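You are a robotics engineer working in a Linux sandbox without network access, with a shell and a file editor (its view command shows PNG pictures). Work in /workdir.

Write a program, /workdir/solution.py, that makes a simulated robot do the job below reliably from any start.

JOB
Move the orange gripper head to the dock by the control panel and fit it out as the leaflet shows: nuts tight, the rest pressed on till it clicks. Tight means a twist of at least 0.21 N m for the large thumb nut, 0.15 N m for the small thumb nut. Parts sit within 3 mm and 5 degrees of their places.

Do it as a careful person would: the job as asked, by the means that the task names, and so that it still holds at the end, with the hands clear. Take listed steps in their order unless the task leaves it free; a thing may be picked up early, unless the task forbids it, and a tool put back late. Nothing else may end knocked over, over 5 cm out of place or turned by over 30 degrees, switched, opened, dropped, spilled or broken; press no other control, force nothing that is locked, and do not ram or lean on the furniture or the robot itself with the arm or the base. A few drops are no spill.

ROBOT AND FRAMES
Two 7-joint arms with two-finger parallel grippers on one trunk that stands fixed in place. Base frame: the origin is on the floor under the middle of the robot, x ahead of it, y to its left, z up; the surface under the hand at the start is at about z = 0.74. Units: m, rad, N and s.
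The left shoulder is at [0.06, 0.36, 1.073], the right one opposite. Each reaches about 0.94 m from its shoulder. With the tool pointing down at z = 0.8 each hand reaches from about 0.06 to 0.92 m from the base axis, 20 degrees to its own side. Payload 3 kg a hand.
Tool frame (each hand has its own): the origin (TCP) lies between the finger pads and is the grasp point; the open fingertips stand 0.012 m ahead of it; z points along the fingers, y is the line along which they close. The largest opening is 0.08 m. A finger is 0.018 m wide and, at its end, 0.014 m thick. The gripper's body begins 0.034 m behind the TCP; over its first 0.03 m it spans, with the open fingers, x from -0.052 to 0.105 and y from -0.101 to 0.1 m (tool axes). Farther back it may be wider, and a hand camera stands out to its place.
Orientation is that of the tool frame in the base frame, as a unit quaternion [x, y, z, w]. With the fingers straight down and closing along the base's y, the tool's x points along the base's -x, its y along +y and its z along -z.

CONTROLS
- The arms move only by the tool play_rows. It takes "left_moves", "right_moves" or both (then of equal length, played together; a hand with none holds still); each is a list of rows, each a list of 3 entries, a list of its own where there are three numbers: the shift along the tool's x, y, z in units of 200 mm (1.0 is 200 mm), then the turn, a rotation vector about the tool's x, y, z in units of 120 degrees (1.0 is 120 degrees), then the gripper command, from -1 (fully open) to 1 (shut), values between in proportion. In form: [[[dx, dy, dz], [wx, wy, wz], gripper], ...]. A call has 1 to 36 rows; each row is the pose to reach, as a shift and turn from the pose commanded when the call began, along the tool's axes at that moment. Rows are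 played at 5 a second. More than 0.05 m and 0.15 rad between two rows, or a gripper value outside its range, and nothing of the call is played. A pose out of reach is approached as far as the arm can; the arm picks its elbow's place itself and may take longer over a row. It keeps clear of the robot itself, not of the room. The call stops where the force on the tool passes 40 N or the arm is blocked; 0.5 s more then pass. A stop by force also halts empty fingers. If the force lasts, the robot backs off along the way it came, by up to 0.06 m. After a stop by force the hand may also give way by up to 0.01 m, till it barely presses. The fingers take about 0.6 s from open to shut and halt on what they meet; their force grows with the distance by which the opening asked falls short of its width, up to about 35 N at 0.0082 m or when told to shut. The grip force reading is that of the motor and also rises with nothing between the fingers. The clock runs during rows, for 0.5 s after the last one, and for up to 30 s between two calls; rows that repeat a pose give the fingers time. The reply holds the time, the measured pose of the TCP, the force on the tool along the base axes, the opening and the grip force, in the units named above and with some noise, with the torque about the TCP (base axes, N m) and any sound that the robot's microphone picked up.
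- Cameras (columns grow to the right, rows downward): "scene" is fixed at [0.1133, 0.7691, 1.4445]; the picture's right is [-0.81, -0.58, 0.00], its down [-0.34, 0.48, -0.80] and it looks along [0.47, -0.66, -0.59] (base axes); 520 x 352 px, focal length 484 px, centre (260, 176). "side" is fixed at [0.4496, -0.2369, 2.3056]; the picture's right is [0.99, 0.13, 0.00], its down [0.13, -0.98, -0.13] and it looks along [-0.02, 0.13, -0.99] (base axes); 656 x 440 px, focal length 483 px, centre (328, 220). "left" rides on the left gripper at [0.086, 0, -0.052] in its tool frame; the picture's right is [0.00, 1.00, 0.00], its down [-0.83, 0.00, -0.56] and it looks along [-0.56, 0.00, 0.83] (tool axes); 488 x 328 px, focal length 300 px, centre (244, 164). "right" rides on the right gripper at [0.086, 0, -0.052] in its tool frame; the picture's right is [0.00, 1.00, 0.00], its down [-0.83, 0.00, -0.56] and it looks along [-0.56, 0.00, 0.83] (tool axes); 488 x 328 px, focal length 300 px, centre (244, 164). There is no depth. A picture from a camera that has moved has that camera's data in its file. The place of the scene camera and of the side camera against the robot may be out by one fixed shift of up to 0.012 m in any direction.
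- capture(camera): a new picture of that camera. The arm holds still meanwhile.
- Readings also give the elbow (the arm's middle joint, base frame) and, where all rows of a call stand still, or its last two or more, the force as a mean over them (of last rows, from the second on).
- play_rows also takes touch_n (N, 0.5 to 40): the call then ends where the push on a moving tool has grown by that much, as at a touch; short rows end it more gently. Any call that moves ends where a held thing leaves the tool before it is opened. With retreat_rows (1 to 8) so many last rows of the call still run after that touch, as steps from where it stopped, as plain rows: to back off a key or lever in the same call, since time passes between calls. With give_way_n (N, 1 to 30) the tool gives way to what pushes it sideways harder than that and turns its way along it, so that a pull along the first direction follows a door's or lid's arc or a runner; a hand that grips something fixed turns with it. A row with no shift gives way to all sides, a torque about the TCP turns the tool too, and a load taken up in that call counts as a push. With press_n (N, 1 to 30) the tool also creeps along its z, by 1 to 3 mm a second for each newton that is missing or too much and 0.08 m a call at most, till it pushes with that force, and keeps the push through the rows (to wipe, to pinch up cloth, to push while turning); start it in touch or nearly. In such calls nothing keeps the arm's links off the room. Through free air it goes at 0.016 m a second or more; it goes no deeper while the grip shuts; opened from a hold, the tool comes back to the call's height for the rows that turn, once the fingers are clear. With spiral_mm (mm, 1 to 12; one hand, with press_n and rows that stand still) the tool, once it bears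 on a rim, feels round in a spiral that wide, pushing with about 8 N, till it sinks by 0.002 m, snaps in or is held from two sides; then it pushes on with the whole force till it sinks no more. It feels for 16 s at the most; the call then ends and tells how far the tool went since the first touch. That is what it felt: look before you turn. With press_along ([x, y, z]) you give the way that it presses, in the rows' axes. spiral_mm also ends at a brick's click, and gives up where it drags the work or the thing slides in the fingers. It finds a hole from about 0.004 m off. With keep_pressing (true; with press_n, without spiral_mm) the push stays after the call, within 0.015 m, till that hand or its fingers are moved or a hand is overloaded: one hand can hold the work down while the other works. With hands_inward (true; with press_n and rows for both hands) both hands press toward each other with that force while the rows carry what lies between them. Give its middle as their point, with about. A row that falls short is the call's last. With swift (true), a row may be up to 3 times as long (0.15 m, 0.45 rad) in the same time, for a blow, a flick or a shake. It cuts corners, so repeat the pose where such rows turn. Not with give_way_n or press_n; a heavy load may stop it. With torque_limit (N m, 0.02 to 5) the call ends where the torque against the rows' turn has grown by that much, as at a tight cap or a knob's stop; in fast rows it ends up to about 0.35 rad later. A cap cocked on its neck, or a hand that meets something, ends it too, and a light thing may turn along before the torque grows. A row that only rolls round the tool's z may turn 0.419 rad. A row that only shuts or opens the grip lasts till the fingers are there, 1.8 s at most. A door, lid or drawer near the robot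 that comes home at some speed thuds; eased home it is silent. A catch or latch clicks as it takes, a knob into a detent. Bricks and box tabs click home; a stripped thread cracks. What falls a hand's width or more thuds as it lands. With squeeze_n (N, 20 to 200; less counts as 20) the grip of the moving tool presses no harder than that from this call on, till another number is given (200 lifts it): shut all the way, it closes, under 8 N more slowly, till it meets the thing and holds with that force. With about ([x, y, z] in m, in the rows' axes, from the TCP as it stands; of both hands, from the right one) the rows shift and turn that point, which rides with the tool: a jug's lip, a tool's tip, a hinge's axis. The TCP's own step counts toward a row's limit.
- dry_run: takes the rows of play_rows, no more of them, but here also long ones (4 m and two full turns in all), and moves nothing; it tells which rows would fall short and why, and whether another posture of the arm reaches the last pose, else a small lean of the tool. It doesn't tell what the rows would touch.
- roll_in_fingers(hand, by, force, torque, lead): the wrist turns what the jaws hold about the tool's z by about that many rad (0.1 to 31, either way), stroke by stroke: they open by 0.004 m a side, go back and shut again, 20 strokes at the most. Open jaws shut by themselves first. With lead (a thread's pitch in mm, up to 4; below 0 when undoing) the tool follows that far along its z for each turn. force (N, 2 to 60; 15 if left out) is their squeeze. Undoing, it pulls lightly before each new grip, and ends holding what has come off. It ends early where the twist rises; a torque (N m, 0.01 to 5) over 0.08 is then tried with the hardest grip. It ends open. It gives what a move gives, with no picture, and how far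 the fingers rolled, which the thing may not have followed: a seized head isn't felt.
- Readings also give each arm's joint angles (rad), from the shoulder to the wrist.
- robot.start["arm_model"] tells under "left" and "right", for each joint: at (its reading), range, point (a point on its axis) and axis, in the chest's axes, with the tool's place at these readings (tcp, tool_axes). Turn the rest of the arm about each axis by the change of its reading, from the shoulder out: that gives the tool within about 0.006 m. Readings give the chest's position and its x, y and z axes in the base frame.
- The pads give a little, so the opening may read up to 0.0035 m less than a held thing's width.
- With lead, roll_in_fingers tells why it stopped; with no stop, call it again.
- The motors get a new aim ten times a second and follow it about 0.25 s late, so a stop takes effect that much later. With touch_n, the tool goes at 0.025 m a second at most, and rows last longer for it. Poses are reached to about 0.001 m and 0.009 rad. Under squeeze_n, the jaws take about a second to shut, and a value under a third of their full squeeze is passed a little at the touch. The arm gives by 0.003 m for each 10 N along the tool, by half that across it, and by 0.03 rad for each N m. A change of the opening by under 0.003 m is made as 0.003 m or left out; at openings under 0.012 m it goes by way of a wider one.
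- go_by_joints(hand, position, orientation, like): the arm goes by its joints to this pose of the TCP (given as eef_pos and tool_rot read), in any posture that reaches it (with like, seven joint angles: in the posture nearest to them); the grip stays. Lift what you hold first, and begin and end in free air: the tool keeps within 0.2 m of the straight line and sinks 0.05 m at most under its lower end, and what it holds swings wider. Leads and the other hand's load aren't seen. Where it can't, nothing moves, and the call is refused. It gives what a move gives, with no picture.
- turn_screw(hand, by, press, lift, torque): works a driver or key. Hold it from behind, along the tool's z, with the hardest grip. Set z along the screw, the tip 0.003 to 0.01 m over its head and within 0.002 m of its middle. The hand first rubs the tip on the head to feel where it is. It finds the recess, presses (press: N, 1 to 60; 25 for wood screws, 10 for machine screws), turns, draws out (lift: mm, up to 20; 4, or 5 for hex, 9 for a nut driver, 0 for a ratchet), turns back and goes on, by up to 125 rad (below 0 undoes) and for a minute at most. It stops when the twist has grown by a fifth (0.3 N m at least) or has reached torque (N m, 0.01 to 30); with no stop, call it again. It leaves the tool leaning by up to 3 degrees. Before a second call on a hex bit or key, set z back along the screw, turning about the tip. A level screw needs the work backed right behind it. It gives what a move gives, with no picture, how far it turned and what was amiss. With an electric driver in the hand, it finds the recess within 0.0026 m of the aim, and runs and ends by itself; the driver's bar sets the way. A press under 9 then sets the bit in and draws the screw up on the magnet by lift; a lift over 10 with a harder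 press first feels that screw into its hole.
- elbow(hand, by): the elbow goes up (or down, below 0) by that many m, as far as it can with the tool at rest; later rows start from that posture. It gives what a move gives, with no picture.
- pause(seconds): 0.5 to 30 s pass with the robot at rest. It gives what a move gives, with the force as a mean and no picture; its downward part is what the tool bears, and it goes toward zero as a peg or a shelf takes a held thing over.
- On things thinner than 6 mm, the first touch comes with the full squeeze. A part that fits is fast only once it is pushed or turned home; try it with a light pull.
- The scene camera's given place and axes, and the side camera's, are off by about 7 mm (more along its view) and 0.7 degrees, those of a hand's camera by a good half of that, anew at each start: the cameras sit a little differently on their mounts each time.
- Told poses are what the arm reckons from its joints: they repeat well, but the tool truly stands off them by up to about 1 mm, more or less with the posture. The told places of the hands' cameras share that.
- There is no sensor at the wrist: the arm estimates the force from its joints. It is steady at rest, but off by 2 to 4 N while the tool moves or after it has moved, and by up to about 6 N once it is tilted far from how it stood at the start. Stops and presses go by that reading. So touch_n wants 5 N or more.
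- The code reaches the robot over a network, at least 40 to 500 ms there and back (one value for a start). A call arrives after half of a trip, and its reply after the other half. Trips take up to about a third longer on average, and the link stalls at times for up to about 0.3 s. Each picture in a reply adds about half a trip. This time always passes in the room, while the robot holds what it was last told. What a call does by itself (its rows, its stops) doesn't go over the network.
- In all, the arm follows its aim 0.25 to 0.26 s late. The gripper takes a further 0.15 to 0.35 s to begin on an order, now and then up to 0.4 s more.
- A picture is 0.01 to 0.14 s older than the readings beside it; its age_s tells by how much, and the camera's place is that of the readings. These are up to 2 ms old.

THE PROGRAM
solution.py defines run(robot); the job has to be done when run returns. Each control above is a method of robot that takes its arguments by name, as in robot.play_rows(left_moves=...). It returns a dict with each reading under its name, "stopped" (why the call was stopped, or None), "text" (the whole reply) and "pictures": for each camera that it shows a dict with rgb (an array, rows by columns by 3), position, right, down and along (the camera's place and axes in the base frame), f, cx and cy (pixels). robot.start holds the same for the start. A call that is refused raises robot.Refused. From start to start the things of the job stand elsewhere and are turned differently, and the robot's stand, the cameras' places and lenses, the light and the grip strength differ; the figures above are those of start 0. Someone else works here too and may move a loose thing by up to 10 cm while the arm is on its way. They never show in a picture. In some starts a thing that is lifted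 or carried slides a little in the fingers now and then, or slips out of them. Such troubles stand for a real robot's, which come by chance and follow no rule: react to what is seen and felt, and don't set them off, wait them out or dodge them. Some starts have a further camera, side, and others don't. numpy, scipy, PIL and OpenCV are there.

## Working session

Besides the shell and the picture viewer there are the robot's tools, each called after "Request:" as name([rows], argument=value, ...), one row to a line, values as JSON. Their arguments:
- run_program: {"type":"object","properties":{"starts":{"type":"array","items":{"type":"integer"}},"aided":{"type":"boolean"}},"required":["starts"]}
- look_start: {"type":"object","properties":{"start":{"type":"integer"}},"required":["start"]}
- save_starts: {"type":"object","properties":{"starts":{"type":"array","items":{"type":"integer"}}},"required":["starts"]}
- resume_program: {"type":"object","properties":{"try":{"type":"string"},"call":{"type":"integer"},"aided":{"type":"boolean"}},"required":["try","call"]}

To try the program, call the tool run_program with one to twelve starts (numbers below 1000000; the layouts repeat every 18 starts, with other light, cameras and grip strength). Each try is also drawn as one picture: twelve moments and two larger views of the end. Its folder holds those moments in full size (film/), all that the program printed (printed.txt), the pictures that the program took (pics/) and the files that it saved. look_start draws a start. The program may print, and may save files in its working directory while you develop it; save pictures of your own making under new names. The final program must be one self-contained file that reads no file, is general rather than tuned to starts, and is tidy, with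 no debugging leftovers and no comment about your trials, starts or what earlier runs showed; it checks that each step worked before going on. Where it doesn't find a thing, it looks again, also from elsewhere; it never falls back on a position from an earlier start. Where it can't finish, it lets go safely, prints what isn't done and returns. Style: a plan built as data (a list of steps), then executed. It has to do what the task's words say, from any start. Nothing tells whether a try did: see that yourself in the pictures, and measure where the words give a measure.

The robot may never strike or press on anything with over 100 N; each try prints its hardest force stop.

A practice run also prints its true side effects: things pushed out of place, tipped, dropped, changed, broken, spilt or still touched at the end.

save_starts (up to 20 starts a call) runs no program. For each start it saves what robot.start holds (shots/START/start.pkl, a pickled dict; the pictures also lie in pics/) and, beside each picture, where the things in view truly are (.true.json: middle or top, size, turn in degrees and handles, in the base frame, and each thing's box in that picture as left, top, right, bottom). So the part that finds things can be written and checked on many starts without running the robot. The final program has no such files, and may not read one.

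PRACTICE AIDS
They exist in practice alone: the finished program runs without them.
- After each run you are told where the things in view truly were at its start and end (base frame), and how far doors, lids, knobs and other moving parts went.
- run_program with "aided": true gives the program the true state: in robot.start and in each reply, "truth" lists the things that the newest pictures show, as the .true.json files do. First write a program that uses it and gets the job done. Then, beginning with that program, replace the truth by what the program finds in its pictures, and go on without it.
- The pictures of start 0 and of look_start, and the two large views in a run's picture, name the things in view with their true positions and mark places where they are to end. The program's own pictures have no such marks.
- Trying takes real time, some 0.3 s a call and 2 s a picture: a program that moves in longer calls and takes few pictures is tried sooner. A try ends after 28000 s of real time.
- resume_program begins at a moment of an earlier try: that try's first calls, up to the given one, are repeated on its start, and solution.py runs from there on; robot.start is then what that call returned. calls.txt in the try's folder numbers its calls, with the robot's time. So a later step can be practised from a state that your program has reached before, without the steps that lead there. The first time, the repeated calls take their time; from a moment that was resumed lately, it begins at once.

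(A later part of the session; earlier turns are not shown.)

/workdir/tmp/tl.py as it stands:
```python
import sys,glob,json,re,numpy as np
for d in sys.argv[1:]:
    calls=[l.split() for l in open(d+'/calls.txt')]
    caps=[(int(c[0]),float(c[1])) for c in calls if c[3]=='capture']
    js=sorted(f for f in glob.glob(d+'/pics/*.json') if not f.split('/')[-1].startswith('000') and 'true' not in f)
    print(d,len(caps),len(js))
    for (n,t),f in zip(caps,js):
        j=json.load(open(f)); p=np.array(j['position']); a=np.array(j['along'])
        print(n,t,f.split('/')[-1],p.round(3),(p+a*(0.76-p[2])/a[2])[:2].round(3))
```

Request:
run_program(starts=[602,603,604,605,606,607,608,609,610,611,612,613])

```text
start 602: the program ran to its end; ended at 1658 s after 721 calls; force stops 0; side effects: none; picture: runs/030_start602/film.png
truly, at the start (base frame, m): orange gripper head middle [0.587, 0.362, 0.795], turned 61.0 degrees; gripper finger middle [0.722, -0.352, 0.754], turned -124.0 degrees; gripper finger middle [0.753, -0.135, 0.754], turned -157.0 degrees; large thumb nut middle [0.489, -0.008, 0.75], turned -15.0 degrees; large thumb nut middle [0.489, -0.1, 0.75], turned 17.0 degrees; small thumb nut middle [0.559, -0.106, 0.749], turned -92.0 degrees; small thumb nut middle [0.483, -0.173, 0.749], turned 81.0 degrees; yellow part pusher middle [0.503, 0.188, 0.76], turned -52.0 degrees; black finger tip middle [0.736, -0.273, 0.757], turned -54.0 degrees; black finger tip middle [0.574, -0.2, 0.757], turned 164.0 degrees; black finger tip middle [0.681, -0.091, 0.757], turned 51.0 degrees; black finger tip middle [0.505, -0.229, 0.757], turned -27.0 degrees; blue air coupling middle [0.441, -0.217, 0.757], turned 93.0 degrees; blue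 air coupling middle [0.642, -0.135, 0.757], turned -118.0 degrees; leaflet middle [0.898, 0.335, 0.873], turned -101.0 degrees
truly, at the end (base frame, m): orange gripper head middle [0.631, 0.04, 0.803], turned 90.0 degrees; gripper finger middle [0.631, -0.005, 0.835], turned -89.0 degrees; gripper finger middle [0.631, 0.084, 0.835], turned 90.0 degrees; large thumb nut middle [0.698, 0.04, 0.778], turned 152.0 degrees; large thumb nut middle [0.562, 0.04, 0.778], turned 78.0 degrees; small thumb nut middle [0.631, -0.018, 0.844], turned -120.0 degrees; small thumb nut middle [0.631, 0.098, 0.844], turned 64.0 degrees; yellow part pusher middle [0.631, 0.04, 0.835], turned -57.0 degrees; black finger tip middle [0.66, 0.013, 0.852], turned -99.0 degrees; black finger tip middle [0.6, 0.012, 0.852], turned 104.0 degrees; black finger tip middle [0.661, 0.068, 0.852], turned -10.0 degrees; black finger tip middle [0.601, 0.067, 0.852], turned 32.0 degrees; blue air coupling middle [0.631, 0.133, 0.807], turned 106.0 degrees; blue air coupling middle [0.631, -0.053, 0.807], turned -86.0 degrees
Setback: the hand was stopped on its way.
The gripper finger has slipped out of the right hand.

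start 603: the program ran to its end; ended at 1461 s after 708 calls; force stops 0; side effects: none; picture: runs/030_start603/film.png
truly, at the start (base frame, m): orange gripper head middle [0.437, 0.403, 0.791], turned 143.0 degrees; gripper finger middle [0.577, -0.179, 0.754], turned 177.0 degrees; gripper finger middle [0.431, -0.294, 0.754], turned 103.0 degrees; large thumb nut middle [0.316, -0.041, 0.75], turned 123.0 degrees; large thumb nut middle [0.329, -0.205, 0.75], turned -53.0 degrees; small thumb nut middle [0.374, -0.101, 0.749], turned -83.0 degrees; small thumb nut middle [0.457, -0.217, 0.749], turned 102.0 degrees; yellow part pusher middle [0.399, -0.187, 0.76], turned 136.0 degrees; black finger tip middle [0.615, -0.487, 0.757], turned -155.0 degrees; black finger tip middle [0.592, -0.437, 0.757], turned 154.0 degrees; black finger tip middle [0.276, -0.291, 0.757], turned 171.0 degrees; black finger tip middle [0.43, -0.401, 0.757], turned 46.0 degrees; blue air coupling middle [0.558, -0.3, 0.757], turned 161.0 degrees; blue air coupling middle [0.469, -0.163, 0.757], turned -58.0 degrees; leaflet middle [0.793, 0.363, 0.873], turned -90.0 degrees; notebook middle [0.8, -0.35, 0.746], turned -82.0 degrees
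truly, at the end (base frame, m): orange gripper head middle [0.481, -0.011, 0.803], turned 90.0 degrees; gripper finger middle [0.48, -0.055, 0.835], turned -90.0 degrees; gripper finger middle [0.481, 0.033, 0.835], turned 90.0 degrees; large thumb nut middle [0.412, -0.01, 0.778], turned 16.0 degrees; large thumb nut middle [0.548, -0.01, 0.778], turned -130.0 degrees; small thumb nut middle [0.481, -0.069, 0.844], turned -40.0 degrees; small thumb nut middle [0.481, 0.047, 0.844], turned 44.0 degrees; yellow part pusher middle [0.481, -0.011, 0.835], turned 149.0 degrees; black finger tip middle [0.51, -0.038, 0.852], turned -51.0 degrees; black finger tip middle [0.45, -0.038, 0.852], turned 140.0 degrees; black finger tip middle [0.451, 0.016, 0.852], turned -144.0 degrees; black finger tip middle [0.511, 0.016, 0.852], turned 46.0 degrees; blue air coupling middle [0.481, -0.104, 0.807], turned -155.0 degrees; blue air coupling middle [0.481, 0.082, 0.807], turned 167.0 degrees

start 604: the program ran to its end; ended at 1677 s after 711 calls; force stops 0; side effects: none; picture: runs/030_start604/film.png
truly, at the start (base frame, m): orange gripper head middle [0.482, 0.273, 0.795], turned 41.0 degrees; gripper finger middle [0.377, -0.187, 0.754], turned -158.0 degrees; gripper finger middle [0.497, -0.439, 0.754], turned 69.0 degrees; large thumb nut middle [0.459, -0.226, 0.75], turned 122.0 degrees; large thumb nut middle [0.36, -0.277, 0.75], turned -174.0 degrees; small thumb nut middle [0.516, -0.231, 0.749], turned -27.0 degrees; small thumb nut middle [0.51, -0.296, 0.749], turned 84.0 degrees; yellow part pusher middle [0.477, 0.105, 0.76], turned 33.0 degrees; black finger tip middle [0.665, -0.052, 0.757], turned -94.0 degrees; black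 finger tip middle [0.647, -0.332, 0.757], turned 164.0 degrees; black finger tip middle [0.382, -0.326, 0.757], turned 118.0 degrees; black finger tip middle [0.638, -0.39, 0.757], turned 92.0 degrees; blue air coupling middle [0.399, -0.386, 0.757], turned 37.0 degrees; blue air coupling middle [0.587, -0.369, 0.757], turned -79.0 degrees; leaflet middle [0.77, 0.347, 0.873], turned -86.0 degrees
truly, at the end (base frame, m): orange gripper head middle [0.531, -0.01, 0.803], turned 90.0 degrees; gripper finger middle [0.531, -0.053, 0.835], turned -90.0 degrees; gripper finger middle [0.53, 0.034, 0.835], turned 91.0 degrees; large thumb nut middle [0.598, -0.01, 0.778], turned -113.0 degrees; large thumb nut middle [0.462, -0.01, 0.778], turned -97.0 degrees; small thumb nut middle [0.531, 0.048, 0.844], turned -24.0 degrees; small thumb nut middle [0.531, -0.068, 0.844], turned 71.0 degrees; yellow part pusher middle [0.531, -0.01, 0.835], turned -11.0 degrees; black finger tip middle [0.561, -0.036, 0.852], turned 58.0 degrees; black finger tip middle [0.561, 0.017, 0.852], turned 168.0 degrees; black finger tip middle [0.501, 0.017, 0.852], turned 163.0 degrees; black finger tip middle [0.501, -0.036, 0.852], turned 62.0 degrees; blue air coupling middle [0.53, 0.083, 0.807], turned 79.0 degrees; blue air coupling middle [0.531, -0.103, 0.807], turned -35.0 degrees

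start 605: the program ran to its end; ended at 1493 s after 738 calls; force stops 0; side effects: none; picture: runs/030_start605/film.png
truly, at the start (base frame, m): orange gripper head middle [0.615, 0.481, 0.793], turned -13.0 degrees; gripper finger middle [0.602, -0.057, 0.754], turned -55.0 degrees; gripper finger middle [0.433, 0.033, 0.754], turned 9.0 degrees; large thumb nut middle [0.495, -0.032, 0.75], turned -5.0 degrees; large thumb nut middle [0.481, -0.098, 0.75], turned -163.0 degrees; small thumb nut middle [0.53, -0.08, 0.749], turned -90.0 degrees; small thumb nut middle [0.495, -0.198, 0.749], turned -133.0 degrees; yellow part pusher middle [0.47, 0.18, 0.76], turned -32.0 degrees; black finger tip middle [0.351, 0.084, 0.757], turned -109.0 degrees; black finger tip middle [0.714, -0.244, 0.757], turned 138.0 degrees; black finger tip middle [0.384, -0.04, 0.757], turned -90.0 degrees; black finger tip middle [0.595, -0.339, 0.757], turned 118.0 degrees; blue air coupling middle [0.605, -0.157, 0.757], turned 158.0 degrees; blue air coupling middle [0.554, -0.255, 0.757], turned -84.0 degrees; leaflet middle [0.865, 0.448, 0.873], turned -90.0 degrees; notebook middle [0.9, -0.25, 0.746], turned -82.0 degrees
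truly, at the end (base frame, m): orange gripper head middle [0.58, 0.089, 0.803], turned -90.0 degrees; gripper finger middle [0.58, 0.134, 0.835], turned 90.0 degrees; gripper finger middle [0.58, 0.046, 0.835], turned -90.0 degrees; large thumb nut middle [0.648, 0.09, 0.778], turned 86.0 degrees; large thumb nut middle [0.512, 0.09, 0.778], turned -76.0 degrees; small thumb nut middle [0.58, 0.031, 0.844], turned -124.0 degrees; small thumb nut middle [0.58, 0.147, 0.844], turned -165.0 degrees; yellow part pusher middle [0.58, 0.089, 0.835], turned -92.0 degrees; black finger tip middle [0.61, 0.063, 0.852], turned -60.0 degrees; black finger tip middle [0.61, 0.117, 0.852], turned 169.0 degrees; black finger tip middle [0.55, 0.063, 0.852], turned -104.0 degrees; black finger tip middle [0.55, 0.117, 0.852], turned -106.0 degrees; blue air coupling middle [0.58, 0.182, 0.807], turned 162.0 degrees; blue air coupling middle [0.58, -0.003, 0.807], turned -53.0 degrees

start 606: the program ran to its end; ended at 1583 s after 726 calls; force stops 0; side effects: none; picture: runs/030_start606/film.png
truly, at the start (base frame, m): orange gripper head middle [0.574, 0.343, 0.793], turned -115.0 degrees; gripper finger middle [0.586, -0.207, 0.754], turned 80.0 degrees; gripper finger middle [0.724, -0.514, 0.754], turned -129.0 degrees; large thumb nut middle [0.414, -0.041, 0.75], turned -110.0 degrees; large thumb nut middle [0.586, -0.287, 0.75], turned 48.0 degrees; small thumb nut middle [0.475, -0.204, 0.749], turned -143.0 degrees; small thumb nut middle [0.409, -0.21, 0.749], turned -30.0 degrees; yellow part pusher middle [0.545, 0.085, 0.76], turned 16.0 degrees; black finger tip middle [0.659, -0.319, 0.757], turned 174.0 degrees; black finger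 tip middle [0.627, -0.419, 0.757], turned -27.0 degrees; black finger tip middle [0.73, -0.355, 0.757], turned -65.0 degrees; black finger tip middle [0.399, -0.461, 0.757], turned 129.0 degrees; blue air coupling middle [0.76, -0.292, 0.757], turned 177.0 degrees; blue air coupling middle [0.542, -0.439, 0.757], turned 21.0 degrees; notebook middle [0.9, -0.4, 0.746], turned -82.0 degrees
truly, at the end (base frame, m): orange gripper head middle [0.581, -0.06, 0.803], turned -90.0 degrees; gripper finger middle [0.581, -0.015, 0.835], turned 90.0 degrees; gripper finger middle [0.581, -0.104, 0.835], turned -90.0 degrees; large thumb nut middle [0.648, -0.06, 0.778], turned -73.0 degrees; large thumb nut middle [0.512, -0.06, 0.778], turned -44.0 degrees; small thumb nut middle [0.581, -0.118, 0.844], turned -137.0 degrees; small thumb nut middle [0.581, -0.002, 0.844], turned -44.0 degrees; yellow part pusher middle [0.581, -0.06, 0.835], turned 0.0 degrees; black finger tip middle [0.551, -0.087, 0.852], turned 171.0 degrees; black finger tip middle [0.611, -0.032, 0.852], turned -29.0 degrees; black finger tip middle [0.551, -0.032, 0.852], turned 129.0 degrees; black finger tip middle [0.611, -0.087, 0.852], turned 99.0 degrees; blue air coupling middle [0.581, 0.033, 0.807], turned -16.0 degrees; blue air coupling middle [0.581, -0.153, 0.807], turned 76.0 degrees
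Setback: the hand was stopped on its way.
The gripper finger has slipped out of the left hand.

start 607: the program ran to its end; ended at 1718 s after 754 calls; force stops 0; side effects: none; picture: runs/030_start607/film.png
truly, at the start (base frame, m): orange gripper head middle [0.649, 0.198, 0.794], turned -94.0 degrees; gripper finger middle [0.685, -0.481, 0.754], turned 8.0 degrees; gripper finger middle [0.647, -0.368, 0.754], turned 161.0 degrees; large thumb nut middle [0.418, -0.255, 0.75], turned 139.0 degrees; large thumb nut middle [0.45, -0.341, 0.75], turned -64.0 degrees; small thumb nut middle [0.554, -0.135, 0.749], turned -37.0 degrees; small thumb nut middle [0.46, -0.201, 0.749], turned -97.0 degrees; yellow part pusher middle [0.415, -0.034, 0.76], turned 169.0 degrees; black finger tip middle [0.635, -0.184, 0.757], turned -112.0 degrees; black finger tip middle [0.537, -0.503, 0.757], turned -69.0 degrees; black finger tip middle [0.585, -0.248, 0.757], turned -101.0 degrees; black finger tip middle [0.415, -0.429, 0.757], turned -51.0 degrees; blue air coupling middle [0.611, -0.137, 0.757], turned 170.0 degrees; blue air coupling middle [0.524, -0.389, 0.757], turned 141.0 degrees
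truly, at the end (base frame, m): orange gripper head middle [0.579, -0.01, 0.803], turned -89.0 degrees; gripper finger middle [0.579, 0.034, 0.835], turned 91.0 degrees; gripper finger middle [0.58, -0.054, 0.835], turned -90.0 degrees; large thumb nut middle [0.512, -0.01, 0.778], turned 46.0 degrees; large thumb nut middle [0.648, -0.01, 0.778], turned 48.0 degrees; small thumb nut middle [0.579, 0.048, 0.844], turned -99.0 degrees; small thumb nut middle [0.58, -0.068, 0.844], turned -109.0 degrees; yellow part pusher middle [0.579, -0.01, 0.835], turned 169.0 degrees; black finger tip middle [0.55, -0.037, 0.852], turned -98.0 degrees; black finger tip middle [0.609, 0.017, 0.852], turned -55.0 degrees; black finger tip middle [0.549, 0.016, 0.852], turned -31.0 degrees; black finger tip middle [0.61, -0.037, 0.852], turned 56.0 degrees; blue air coupling middle [0.579, 0.083, 0.807], turned 167.0 degrees; blue air coupling middle [0.58, -0.103, 0.807], turned -172.0 degrees
Setback: the hand was stopped on its way.
The black finger tip has slipped out of the right hand.

start 608: the program ran to its end; ended at 1780 s after 712 calls; force stops 0; side effects: none; picture: runs/030_start608/film.png
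truly, at the start (base frame, m): orange gripper head middle [0.505, 0.419, 0.795], turned 104.0 degrees; gripper finger middle [0.612, -0.148, 0.754], turned -21.0 degrees; gripper finger middle [0.537, -0.449, 0.754], turned 125.0 degrees; large thumb nut middle [0.399, -0.08, 0.75], turned 70.0 degrees; large thumb nut middle [0.502, -0.274, 0.75], turned -155.0 degrees; small thumb nut middle [0.582, -0.072, 0.749], turned -66.0 degrees; small thumb nut middle [0.494, -0.218, 0.749], turned 101.0 degrees; yellow part pusher middle [0.584, 0.174, 0.76], turned 144.0 degrees; black finger tip middle [0.709, -0.122, 0.757], turned -77.0 degrees; black finger tip middle [0.716, -0.183, 0.757], turned 16.0 degrees; black finger tip middle [0.605, -0.298, 0.757], turned 72.0 degrees; black finger tip middle [0.772, -0.435, 0.757], turned 63.0 degrees; blue air coupling middle [0.466, -0.101, 0.757], turned 63.0 degrees; blue air coupling middle [0.546, -0.2, 0.757], turned -27.0 degrees; leaflet middle [0.831, 0.346, 0.873], turned -87.0 degrees; notebook middle [0.9, -0.3, 0.746], turned -82.0 degrees
truly, at the end (base frame, m): orange gripper head middle [0.581, 0.04, 0.803], turned 90.0 degrees; gripper finger middle [0.581, 0.084, 0.835], turned 90.0 degrees; gripper finger middle [0.58, -0.004, 0.835], turned -90.0 degrees; large thumb nut middle [0.512, 0.04, 0.778], turned 113.0 degrees; large thumb nut middle [0.648, 0.04, 0.778], turned -65.0 degrees; small thumb nut middle [0.581, -0.018, 0.844], turned -72.0 degrees; small thumb nut middle [0.581, 0.098, 0.844], turned 97.0 degrees; yellow part pusher middle [0.581, 0.04, 0.835], turned 145.0 degrees; black finger tip middle [0.551, 0.067, 0.852], turned 27.0 degrees; black finger tip middle [0.611, 0.013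, 0.852], turned 76.0 degrees; black finger tip middle [0.611, 0.067, 0.852], turned 27.0 degrees; black finger tip middle [0.551, 0.013, 0.852], turned 60.0 degrees; blue air coupling middle [0.581, 0.133, 0.807], turned 95.0 degrees; blue air coupling middle [0.581, -0.053, 0.807], turned 4.0 degrees; leaflet middle [0.831, 0.346, 0.873], turned -87.0 degrees

start 609: the program ran to its end; ended at 1456 s after 711 calls; force stops 0; side effects: none; picture: runs/030_start609/film.png
truly, at the start (base frame, m): orange gripper head middle [0.511, 0.315, 0.795], turned -6.0 degrees; gripper finger middle [0.588, -0.392, 0.754], turned 124.0 degrees; gripper finger middle [0.707, -0.081, 0.754], turned 177.0 degrees; large thumb nut middle [0.433, -0.029, 0.75], turned -130.0 degrees; large thumb nut middle [0.607, -0.28, 0.75], turned 160.0 degrees; small thumb nut middle [0.633, -0.137, 0.749], turned -161.0 degrees; small thumb nut middle [0.421, -0.138, 0.749], turned -15.0 degrees; yellow part pusher middle [0.476, 0.073, 0.76], turned -113.0 degrees; black finger tip middle [0.679, -0.332, 0.757], turned -114.0 degrees; black finger tip middle [0.408, -0.338, 0.757], turned 148.0 degrees; black finger tip middle [0.484, -0.103, 0.757], turned -138.0 degrees; black finger tip middle [0.676, -0.283, 0.757], turned -85.0 degrees; blue air coupling middle [0.39, -0.246, 0.757], turned 176.0 degrees; blue air coupling middle [0.523, -0.171, 0.757], turned 114.0 degrees; leaflet middle [0.897, 0.4, 0.873], turned -95.0 degrees
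truly, at the end (base frame, m): orange gripper head middle [0.58, 0.04, 0.803], turned -90.0 degrees; gripper finger middle [0.58, 0.083, 0.835], turned 92.0 degrees; gripper finger middle [0.58, -0.004, 0.835], turned -89.0 degrees; large thumb nut middle [0.648, 0.04, 0.778], turned 153.0 degrees; large thumb nut middle [0.512, 0.04, 0.778], turned 81.0 degrees; small thumb nut middle [0.58, -0.018, 0.844], turned 176.0 degrees; small thumb nut middle [0.579, 0.098, 0.844], turned -37.0 degrees; yellow part pusher middle [0.58, 0.04, 0.835], turned 172.0 degrees; black finger tip middle [0.55, 0.013, 0.852], turned -157.0 degrees; black finger tip middle [0.61, 0.014, 0.852], turned -121.0 degrees; black finger tip middle [0.55, 0.065, 0.852], turned -48.0 degrees; black finger tip middle [0.61, 0.067, 0.852], turned -99.0 degrees; blue air coupling middle [0.579, 0.133, 0.807], turned -168.0 degrees; blue air coupling middle [0.58, -0.053, 0.807], turned 143.0 degrees
Setback: the hand was stopped on its way.
The black finger tip has slipped out of the right hand.

start 610: the program ran to its end; ended at 1517 s after 752 calls; force stops 0; side effects: none; picture: runs/030_start610/film.png
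truly, at the start (base frame, m): orange gripper head middle [0.757, 0.476, 0.794], turned -84.0 degrees; gripper finger middle [0.716, -0.011, 0.754], turned -140.0 degrees; gripper finger middle [0.721, -0.197, 0.754], turned 86.0 degrees; large thumb nut middle [0.54, -0.075, 0.75], turned -118.0 degrees; large thumb nut middle [0.61, -0.188, 0.75], turned -8.0 degrees; small thumb nut middle [0.52, 0.065, 0.749], turned -68.0 degrees; small thumb nut middle [0.663, -0.118, 0.749], turned -10.0 degrees; yellow part pusher middle [0.798, 0.101, 0.76], turned 57.0 degrees; black finger tip middle [0.59, -0.263, 0.757], turned 154.0 degrees; black finger tip middle [0.532, -0.198, 0.757], turned -176.0 degrees; black finger tip middle [0.536, -0.291, 0.757], turned -167.0 degrees; black finger tip middle [0.623, -0.071, 0.757], turned 146.0 degrees; blue air coupling middle [0.591, -0.016, 0.757], turned 30.0 degrees; blue air coupling middle [0.518, -0.158, 0.757], turned 140.0 degrees
truly, at the end (base frame, m): orange gripper head middle [0.68, 0.14, 0.803], turned -89.0 degrees; gripper finger middle [0.681, 0.097, 0.835], turned -90.0 degrees; gripper finger middle [0.679, 0.185, 0.835], turned 91.0 degrees; large thumb nut middle [0.612, 0.14, 0.778], turned -56.0 degrees; large thumb nut middle [0.748, 0.14, 0.778], turned -125.0 degrees; small thumb nut middle [0.68, 0.082, 0.844], turned -96.0 degrees; small thumb nut middle [0.679, 0.198, 0.844], turned -9.0 degrees; yellow part pusher middle [0.68, 0.14, 0.835], turned 119.0 degrees; black finger tip middle [0.65, 0.113, 0.852], turned 171.0 degrees; black finger tip middle [0.71, 0.168, 0.852], turned -80.0 degrees; black finger tip middle [0.65, 0.167, 0.852], turned -62.0 degrees; black finger tip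 middle [0.71, 0.114, 0.852], turned 177.0 degrees; blue air coupling middle [0.681, 0.047, 0.807], turned -165.0 degrees; blue air coupling middle [0.679, 0.233, 0.807], turned 135.0 degrees

start 611: the program ran to its end; ended at 1756 s after 722 calls; force stops 0; side effects: none; picture: runs/030_start611/film.png
truly, at the start (base frame, m): orange gripper head middle [0.635, 0.159, 0.792], turned -43.0 degrees; gripper finger middle [0.698, -0.464, 0.754], turned 4.0 degrees; gripper finger middle [0.528, -0.205, 0.754], turned 74.0 degrees; large thumb nut middle [0.408, -0.244, 0.75], turned -7.0 degrees; large thumb nut middle [0.401, -0.4, 0.75], turned 116.0 degrees; small thumb nut middle [0.649, -0.315, 0.749], turned -75.0 degrees; small thumb nut middle [0.579, -0.361, 0.749], turned 18.0 degrees; yellow part pusher middle [0.422, -0.137, 0.76], turned -13.0 degrees; black finger tip middle [0.567, -0.27, 0.757], turned 111.0 degrees; black finger tip middle [0.535, -0.427, 0.757], turned -13.0 degrees; black finger tip middle [0.588, -0.516, 0.757], turned 29.0 degrees; black finger tip middle [0.452, -0.382, 0.757], turned -80.0 degrees; blue air coupling middle [0.683, -0.181, 0.757], turned -49.0 degrees; blue air coupling middle [0.628, -0.503, 0.757], turned -157.0 degrees
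truly, at the end (base frame, m): orange gripper head middle [0.58, -0.061, 0.803], turned -90.0 degrees; gripper finger middle [0.579, -0.016, 0.835], turned 90.0 degrees; gripper finger middle [0.58, -0.104, 0.835], turned -90.0 degrees; large thumb nut middle [0.512, -0.06, 0.778], turned -96.0 degrees; large thumb nut middle [0.648, -0.06, 0.778], turned -131.0 degrees; small thumb nut middle [0.58, -0.119, 0.844], turned -60.0 degrees; small thumb nut middle [0.58, -0.003, 0.844], turned 34.0 degrees; yellow part pusher middle [0.58, -0.061, 0.835], turned 2.0 degrees; black finger tip middle [0.61, -0.087, 0.852], turned -174.0 degrees; black finger tip middle [0.609, -0.033, 0.852], turned 2.0 degrees; black finger tip middle [0.549, -0.033, 0.852], turned 134.0 degrees; black finger tip middle [0.55, -0.087, 0.852], turned -81.0 degrees; blue air coupling middle [0.58, 0.033, 0.807], turned 25.0 degrees; blue air coupling middle [0.58, -0.154, 0.807], turned -102.0 degrees

start 612: the program ran to its end; ended at 1760 s after 745 calls; force stops 1, the hardest at 40 N; side effects: none; picture: runs/030_start612/film.png
truly, at the start (base frame, m): orange gripper head middle [0.412, 0.198, 0.795], turned 31.0 degrees; gripper finger middle [0.629, -0.243, 0.754], turned 71.0 degrees; gripper finger middle [0.563, -0.459, 0.754], turned 64.0 degrees; large thumb nut middle [0.33, -0.229, 0.75], turned 118.0 degrees; large thumb nut middle [0.381, -0.331, 0.75], turned 168.0 degrees; small thumb nut middle [0.528, -0.267, 0.749], turned 7.0 degrees; small thumb nut middle [0.463, -0.372, 0.749], turned 95.0 degrees; yellow part pusher middle [0.375, -0.004, 0.76], turned 165.0 degrees; black finger tip middle [0.463, -0.507, 0.757], turned -161.0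 degrees; black finger tip middle [0.443, -0.265, 0.757], turned 82.0 degrees; black finger tip middle [0.404, -0.122, 0.757], turned 124.0 degrees; black finger tip middle [0.56, -0.558, 0.757], turned -89.0 degrees; blue air coupling middle [0.636, -0.438, 0.757], turned 41.0 degrees; blue air coupling middle [0.793, -0.269, 0.757], turned 155.0 degrees; leaflet middle [0.82, 0.266, 0.873], turned -103.0 degrees
truly, at the end (base frame, m): orange gripper head middle [0.53, -0.059, 0.803], turned 90.0 degrees; gripper finger middle [0.53, -0.104, 0.835], turned -90.0 degrees; gripper finger middle [0.529, -0.016, 0.835], turned 91.0 degrees; large thumb nut middle [0.462, -0.06, 0.778], turned -165.0 degrees; large thumb nut middle [0.598, -0.06, 0.778], turned 68.0 degrees; small thumb nut middle [0.53, -0.117, 0.844], turned -6.0 degrees; small thumb nut middle [0.529, -0.001, 0.844], turned 110.0 degrees; yellow part pusher middle [0.53, -0.059, 0.835], turned 166.0 degrees; black finger tip middle [0.559, -0.032, 0.852], turned -9.0 degrees; black finger tip middle [0.56, -0.087, 0.852], turned 21.0 degrees; black finger tip middle [0.499, -0.033, 0.852], turned -116.0 degrees; black finger tip middle [0.5, -0.087, 0.852], turned -74.0 degrees; blue air coupling middle [0.53, -0.152, 0.807], turned 102.0 degrees; blue air coupling middle [0.529, 0.033, 0.807], turned -162.0 degrees
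Setback: there is no room to put the gripper finger down.
Force stop: the right hand, holding nothing, at [0.463, -0.507, 0.767].

start 613: the program ran to its end; ended at 1409 s after 701 calls; force stops 0; side effects: none; picture: runs/030_start613/film.png
truly, at the start (base frame, m): orange gripper head middle [0.483, 0.422, 0.794], turned -20.0 degrees; gripper finger middle [0.633, -0.101, 0.754], turned -163.0 degrees; gripper finger middle [0.673, -0.272, 0.754], turned 154.0 degrees; large thumb nut middle [0.442, -0.075, 0.75], turned -129.0 degrees; large thumb nut middle [0.356, -0.049, 0.75], turned -171.0 degrees; small thumb nut middle [0.46, -0.156, 0.749], turned -73.0 degrees; small thumb nut middle [0.597, -0.221, 0.749], turned -78.0 degrees; yellow part pusher middle [0.438, 0.215, 0.76], turned 32.0 degrees; black finger tip middle [0.424, -0.505, 0.757], turned -40.0 degrees; black finger tip middle [0.653, -0.186, 0.757], turned -12.0 degrees; black finger tip middle [0.621, -0.377, 0.757], turned 136.0 degrees; black finger tip middle [0.555, -0.395, 0.757], turned 28.0 degrees; blue air coupling middle [0.49, -0.196, 0.757], turned -96.0 degrees; blue air coupling middle [0.502, -0.329, 0.757], turned -177.0 degrees; leaflet middle [0.826, 0.391, 0.873], turned -100.0 degrees; notebook middle [0.85, -0.3, 0.746], turned -82.0 degrees
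truly, at the end (base frame, m): orange gripper head middle [0.531, 0.041, 0.803], turned -90.0 degrees; gripper finger middle [0.53, 0.085, 0.835], turned 91.0 degrees; gripper finger middle [0.53, -0.004, 0.835], turned -90.0 degrees; large thumb nut middle [0.598, 0.04, 0.778], turned -39.0 degrees; large thumb nut middle [0.462, 0.04, 0.778], turned -95.0 degrees; small thumb nut middle [0.531, 0.099, 0.844], turned -103.0 degrees; small thumb nut middle [0.531, -0.017, 0.844], turned -92.0 degrees; yellow part pusher middle [0.531, 0.041, 0.835], turned 2.0 degrees; black finger tip middle [0.5, 0.068, 0.852], turned 65.0 degrees; black finger tip middle [0.561, 0.013, 0.852], turned 107.0 degrees; black finger tip middle [0.5, 0.013, 0.852], turned 138.0 degrees; black finger tip middle [0.561, 0.068, 0.852], turned 31.0 degrees; blue air coupling middle [0.531, 0.134, 0.807], turned -98.0 degrees; blue air coupling middle [0.531, -0.052, 0.807], turned -132.0 degrees
```

```bash
cd /workdir; python3 - <<'E'
from PIL import Image, ImageDraw
import glob
W,H=488,328
im=Image.new('RGB',(W*3,H*4))
for i,s in enumerate(range(602,614)):
    f=sorted(x for x in glob.glob(f'runs/030_start{s}/pics/*.png') if not x.split('/')[-1].startswith('000'))[-1]
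    p=Image.open(f).convert('RGB').crop((122,70,366,234)).resize((W,H),Image.LANCZOS); ImageDraw.Draw(p).text((4,4),str(s),fill='red'); im.paste(p,(W*(i%3),H*(i//3)))
im.save('tmp/ends.png')
E
grep -n "passed its limit" runs/02[0-9]_*/notes.txt | cut -c1-120; python3 tmp/tl.py runs/030_start612 | sed -n 35,90p
```

```text
runs/020_start103/notes.txt:19:    90 play_rows: stopped in row 2 (left hand): the force on the tool passed its limit at
runs/020_start97/notes.txt:180:    597 play_rows: stopped in row 18 (left hand): the force on the tool passed its limit 
runs/023_start305/notes.txt:156:    641 play_rows: stopped in row 1 (right hand): the force on the tool passed its limit
runs/023_start311/notes.txt:186:    668 play_rows: stopped in row 9 (right hand): the force on the tool passed its limit
runs/024_start405/notes.txt:183:    678 play_rows: stopped in row 6 (left hand): the force on the tool passed its limit 
runs/026_start302/notes.txt:11:    88 play_rows: stopped in row 20 (right hand): the force on the tool passed its limit 
runs/029_start504/notes.txt:213:    721 play_rows: stopped in row 6 (left hand): the force on the tool passed its limit 
215 521.6 255_left.json [ 0.684 -0.061  0.862] [ 0.614 -0.061]
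339 838.9 388_left.json [ 0.678 -0.088  0.9  ] [ 0.588 -0.056]
343 849.5 392_right.json [ 0.526 -0.533  0.897] [ 0.567 -0.45 ]
346 856.0 395_right.json [ 0.526 -0.533  0.807] [ 0.54  -0.504]
351 867.2 400_right.json [ 0.53  -0.1    0.923] [0.529 0.011]
359 878.5 409_right.json [ 0.529 -0.097  0.949] [0.529 0.026]
361 882.4 411_right.json [ 0.596 -0.343  0.88 ] [ 0.634 -0.231]
364 888.7 414_right.json [ 0.6   -0.328  0.791] [ 0.61  -0.299]
373 908.7 423_right.json [ 0.458 -0.269  0.84 ] [ 0.401 -0.221]
381 924.7 432_right.json [ 0.32  -0.153  0.897] [ 0.392 -0.213]
384 931.3 435_right.json [ 0.319 -0.152  0.808] [ 0.343 -0.172]
389 942.2 440_right.json [ 0.529 -0.197  0.922] [ 0.529 -0.087]
397 953.1 448_right.json [ 0.53  -0.197  0.948] [ 0.529 -0.068]
399 956.2 450_right.json [ 0.4   -0.433  0.9  ] [ 0.467 -0.365]
402 962.6 453_right.json [ 0.402 -0.435  0.812] [ 0.426 -0.41 ]
407 973.5 459_right.json [ 0.528 -0.09   0.926] [0.53  0.022]
482 1164.2 537_right.json [ 0.571 -0.076  0.966] [0.501 0.047]
484 1168.1 539_right.json [ 0.487 -0.342  0.901] [ 0.534 -0.259]
487 1175.3 542_right.json [ 0.485 -0.343  0.811] [ 0.502 -0.312]
495 1187.4 550_right.json [ 0.508 -0.203  0.926] [ 0.537 -0.093]
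569 1378.3 627_right.json [ 0.554 -0.2    0.967] [ 0.515 -0.065]
573 1388.4 631_left.json [0.396 0.079 0.918] [ 0.368 -0.025]
578 1397.3 637_left.json [0.374 0.083 0.829] [0.374 0.036]
583 1406.8 642_left.json [0.529 0.025 0.925] [ 0.53  -0.087]
593 1428.2 652_left.json [0.531 0.027 0.948] [ 0.529 -0.103]
596 1436.2 655_right.json [ 0.398 -0.339  0.909] [ 0.448 -0.252]
599 1442.5 658_right.json [ 0.399 -0.34   0.819] [ 0.419 -0.305]
604 1451.8 663_right.json [ 0.473 -0.088  0.937] [ 0.593 -0.089]
613 1475.1 673_right.json [ 0.478 -0.09   0.964] [ 0.61  -0.087]
615 1480.0 675_right.json [ 0.386 -0.552  0.911] [ 0.474 -0.502]
618 1487.2 678_right.json [ 0.387 -0.552  0.819] [ 0.422 -0.532]
626 1502.8 686_right.json [ 0.647 -0.035  0.936] [ 0.526 -0.034]
633 1517.5 693_right.json [ 0.646 -0.03   0.961] [ 0.507 -0.037]
635 1523.3 695_right.json [ 0.484 -0.603  0.909] [ 0.573 -0.553]
638 1529.8 698_right.json [ 0.485 -0.602  0.819] [ 0.519 -0.582]
645 1543.4 705_right.json [ 0.438 -0.149  0.936] [ 0.524 -0.065]
653 1559.7 714_right.json [ 0.441 -0.147  0.963] [ 0.535 -0.052]
655 1562.5 716_right.json [ 0.318 -0.12   0.909] [ 0.419 -0.121]
659 1570.2 720_right.json [ 0.32  -0.145  0.82 ] [ 0.359 -0.135]
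666 1583.4 727_right.json [ 0.562 -0.096  0.935] [ 0.477 -0.011]
675 1599.8 736_right.json [ 0.562 -0.095  0.962] [0.462 0.002]
677 1604.2 738_right.json [ 0.562 -0.483  0.911] [ 0.65  -0.431]
680 1610.7 741_right.json [ 0.56  -0.483  0.82 ] [ 0.595 -0.462]
687 1623.2 748_right.json [ 0.529 -0.241  0.892] [ 0.529 -0.151]
697 1641.0 759_right.json [ 0.53  -0.241  0.916] [ 0.53  -0.133]
699 1647.1 761_right.json [ 0.702 -0.424  1.074] [ 0.788 -0.278]
701 1651.5 763_right.json [ 0.666 -0.142  1.073] [ 0.786 -0.261]
703 1655.0 765_right.json [ 0.627 -0.29   1.115] [ 0.681 -0.283]
705 1671.5 767_right.json [ 0.755 -0.406  0.858] [ 0.802 -0.234]
708 1677.9 770_right.json [ 0.766 -0.368  0.779] [ 0.774 -0.336]
716 1695.1 778_right.json [ 0.437 -0.31   0.823] [ 0.407 -0.199]
724 1714.1 786_left.json [ 0.432 -0.126  0.906] [ 0.406 -0.221]
727 1721.1 789_left.json [ 0.431 -0.129  0.822] [ 0.42  -0.169]
731 1730.5 794_left.json [0.531 0.118 0.892] [0.531 0.028]
738 1744.7 801_left.json [0.528 0.119 0.916] [0.529 0.013]
741 1752.4 804_right.json [ 0.51  -0.24   1.073] [ 0.527 -0.072]
```

View /workdir/tmp/ends.png

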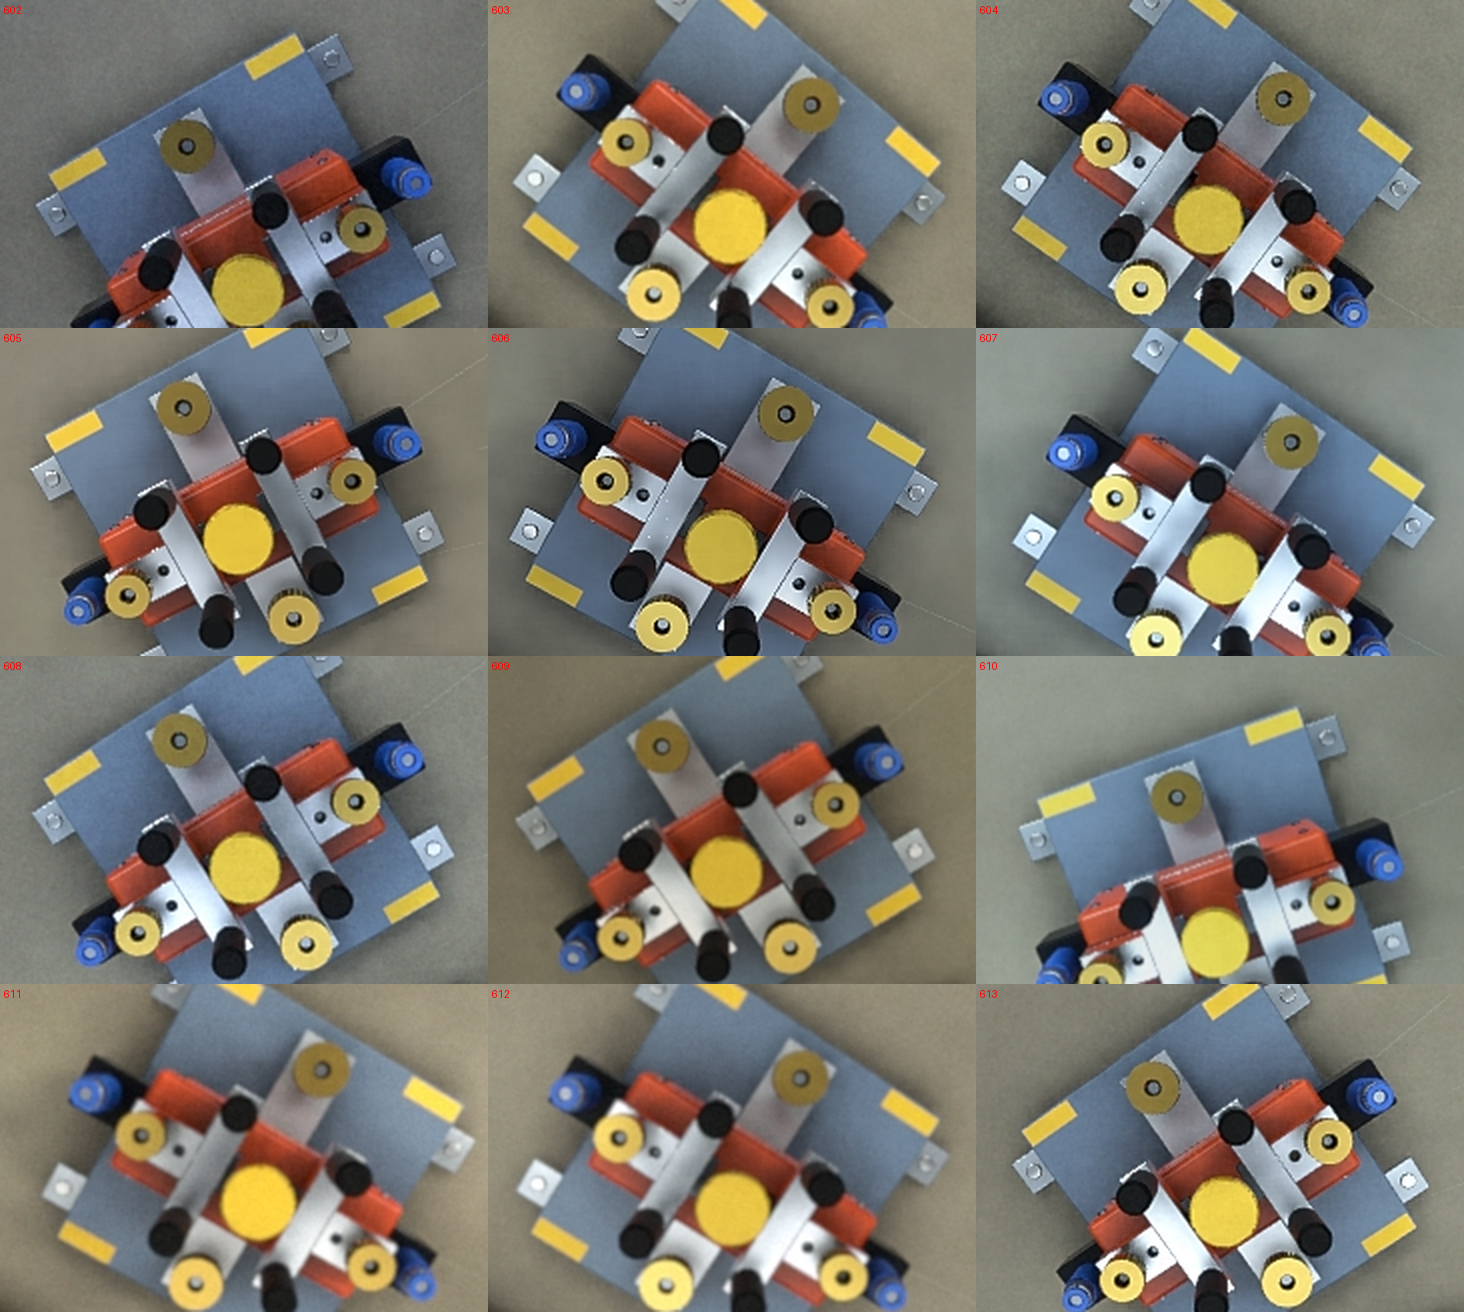

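```bash
cd /workdir; awk 'NR>1{d=$2-p} {p=$2} $1>=614 && $1<=627 {printf "%s:%.1f%s ", $1,d,($4=="capture"?"c":"")}' runs/030_start612/calls.txt; echo; python3 - <<'E'
from PIL import Image
im=Image.new('RGB',(488*3,328))
for i,n in enumerate((675,678,686)): im.paste(Image.open(f'runs/030_start612/pics/{n}_right.png').convert('RGB'),(488*i,0))
im.save('tmp/a.png')
E
cmp solution.py runs/030_start612/solution.py && echo same; grep -n -i -E "#dev|open\(|truth|pickle|debug|trial|TODO" solution.py; grep -n "print(" solution.py; cat runs/030_start*/printed.txt | sort | uniq -c; tail -22 solution.py
```

```text
614:4.5 615:0.4c 616:2.2 617:4.7 618:0.3c 619:1.3 620:1.1 621:1.1 622:1.1 623:1.4 624:7.8 625:1.4 626:0.4c 627:1.3 
same
365:            print(f"Force stop: the {self.name} hand, holding {held}, at {self.pose[:3, 3].round(3).tolist()}.")
2063:                print(f"The {arm.load.kind.name} has slipped out of the {arm.name} hand.")
2075:                print(f"Setback: {error}.")
2084:                print(f"Not done: a {part.kind.name} is no longer seen on its seat.")
2106:        print(f"Stopped: {trouble}. Not done: {', '.join(step.kind.name for step in steps) or 'the last look'}.")
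      1 Force stop: the right hand, holding nothing, at [0.463, -0.507, 0.767].
      4 Setback: the hand was stopped on its way.
      1 Setback: there is no room to put the gripper finger down.
      2 The black finger tip has slipped out of the right hand.
      1 The gripper finger has slipped out of the left hand.
      1 The gripper finger has slipped out of the right hand.
    def give_up(self):
        """Put down what is held and take the hands away."""
        with suppress(Trouble):
            self.persist(self.free_hands)
        for arm in self.arms:
            with suppress(Trouble):
                self.park(arm)


def run(robot):
    job = Job(robot)
    steps = list(PLAN)
    try:
        job.persist(job.get_bearings)
        job.persist(job.clear_dock)
        while steps:
            job.persist(job.carry_out, steps[0])
            steps.pop(0)
        job.persist(job.inspect)
    except Trouble as trouble:
        print(f"Stopped: {trouble}. Not done: {', '.join(step.kind.name for step in steps) or 'the last look'}.")
        job.give_up()
```

View /workdir/tmp/a.png

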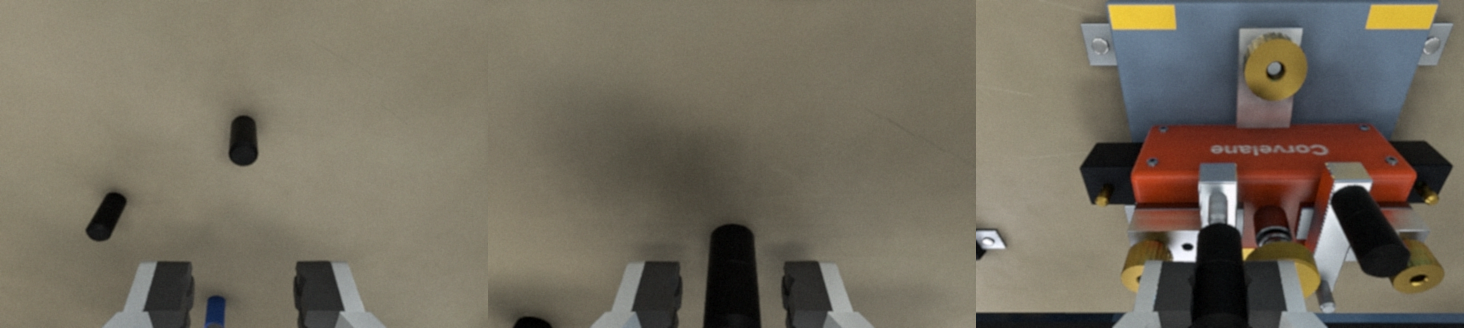

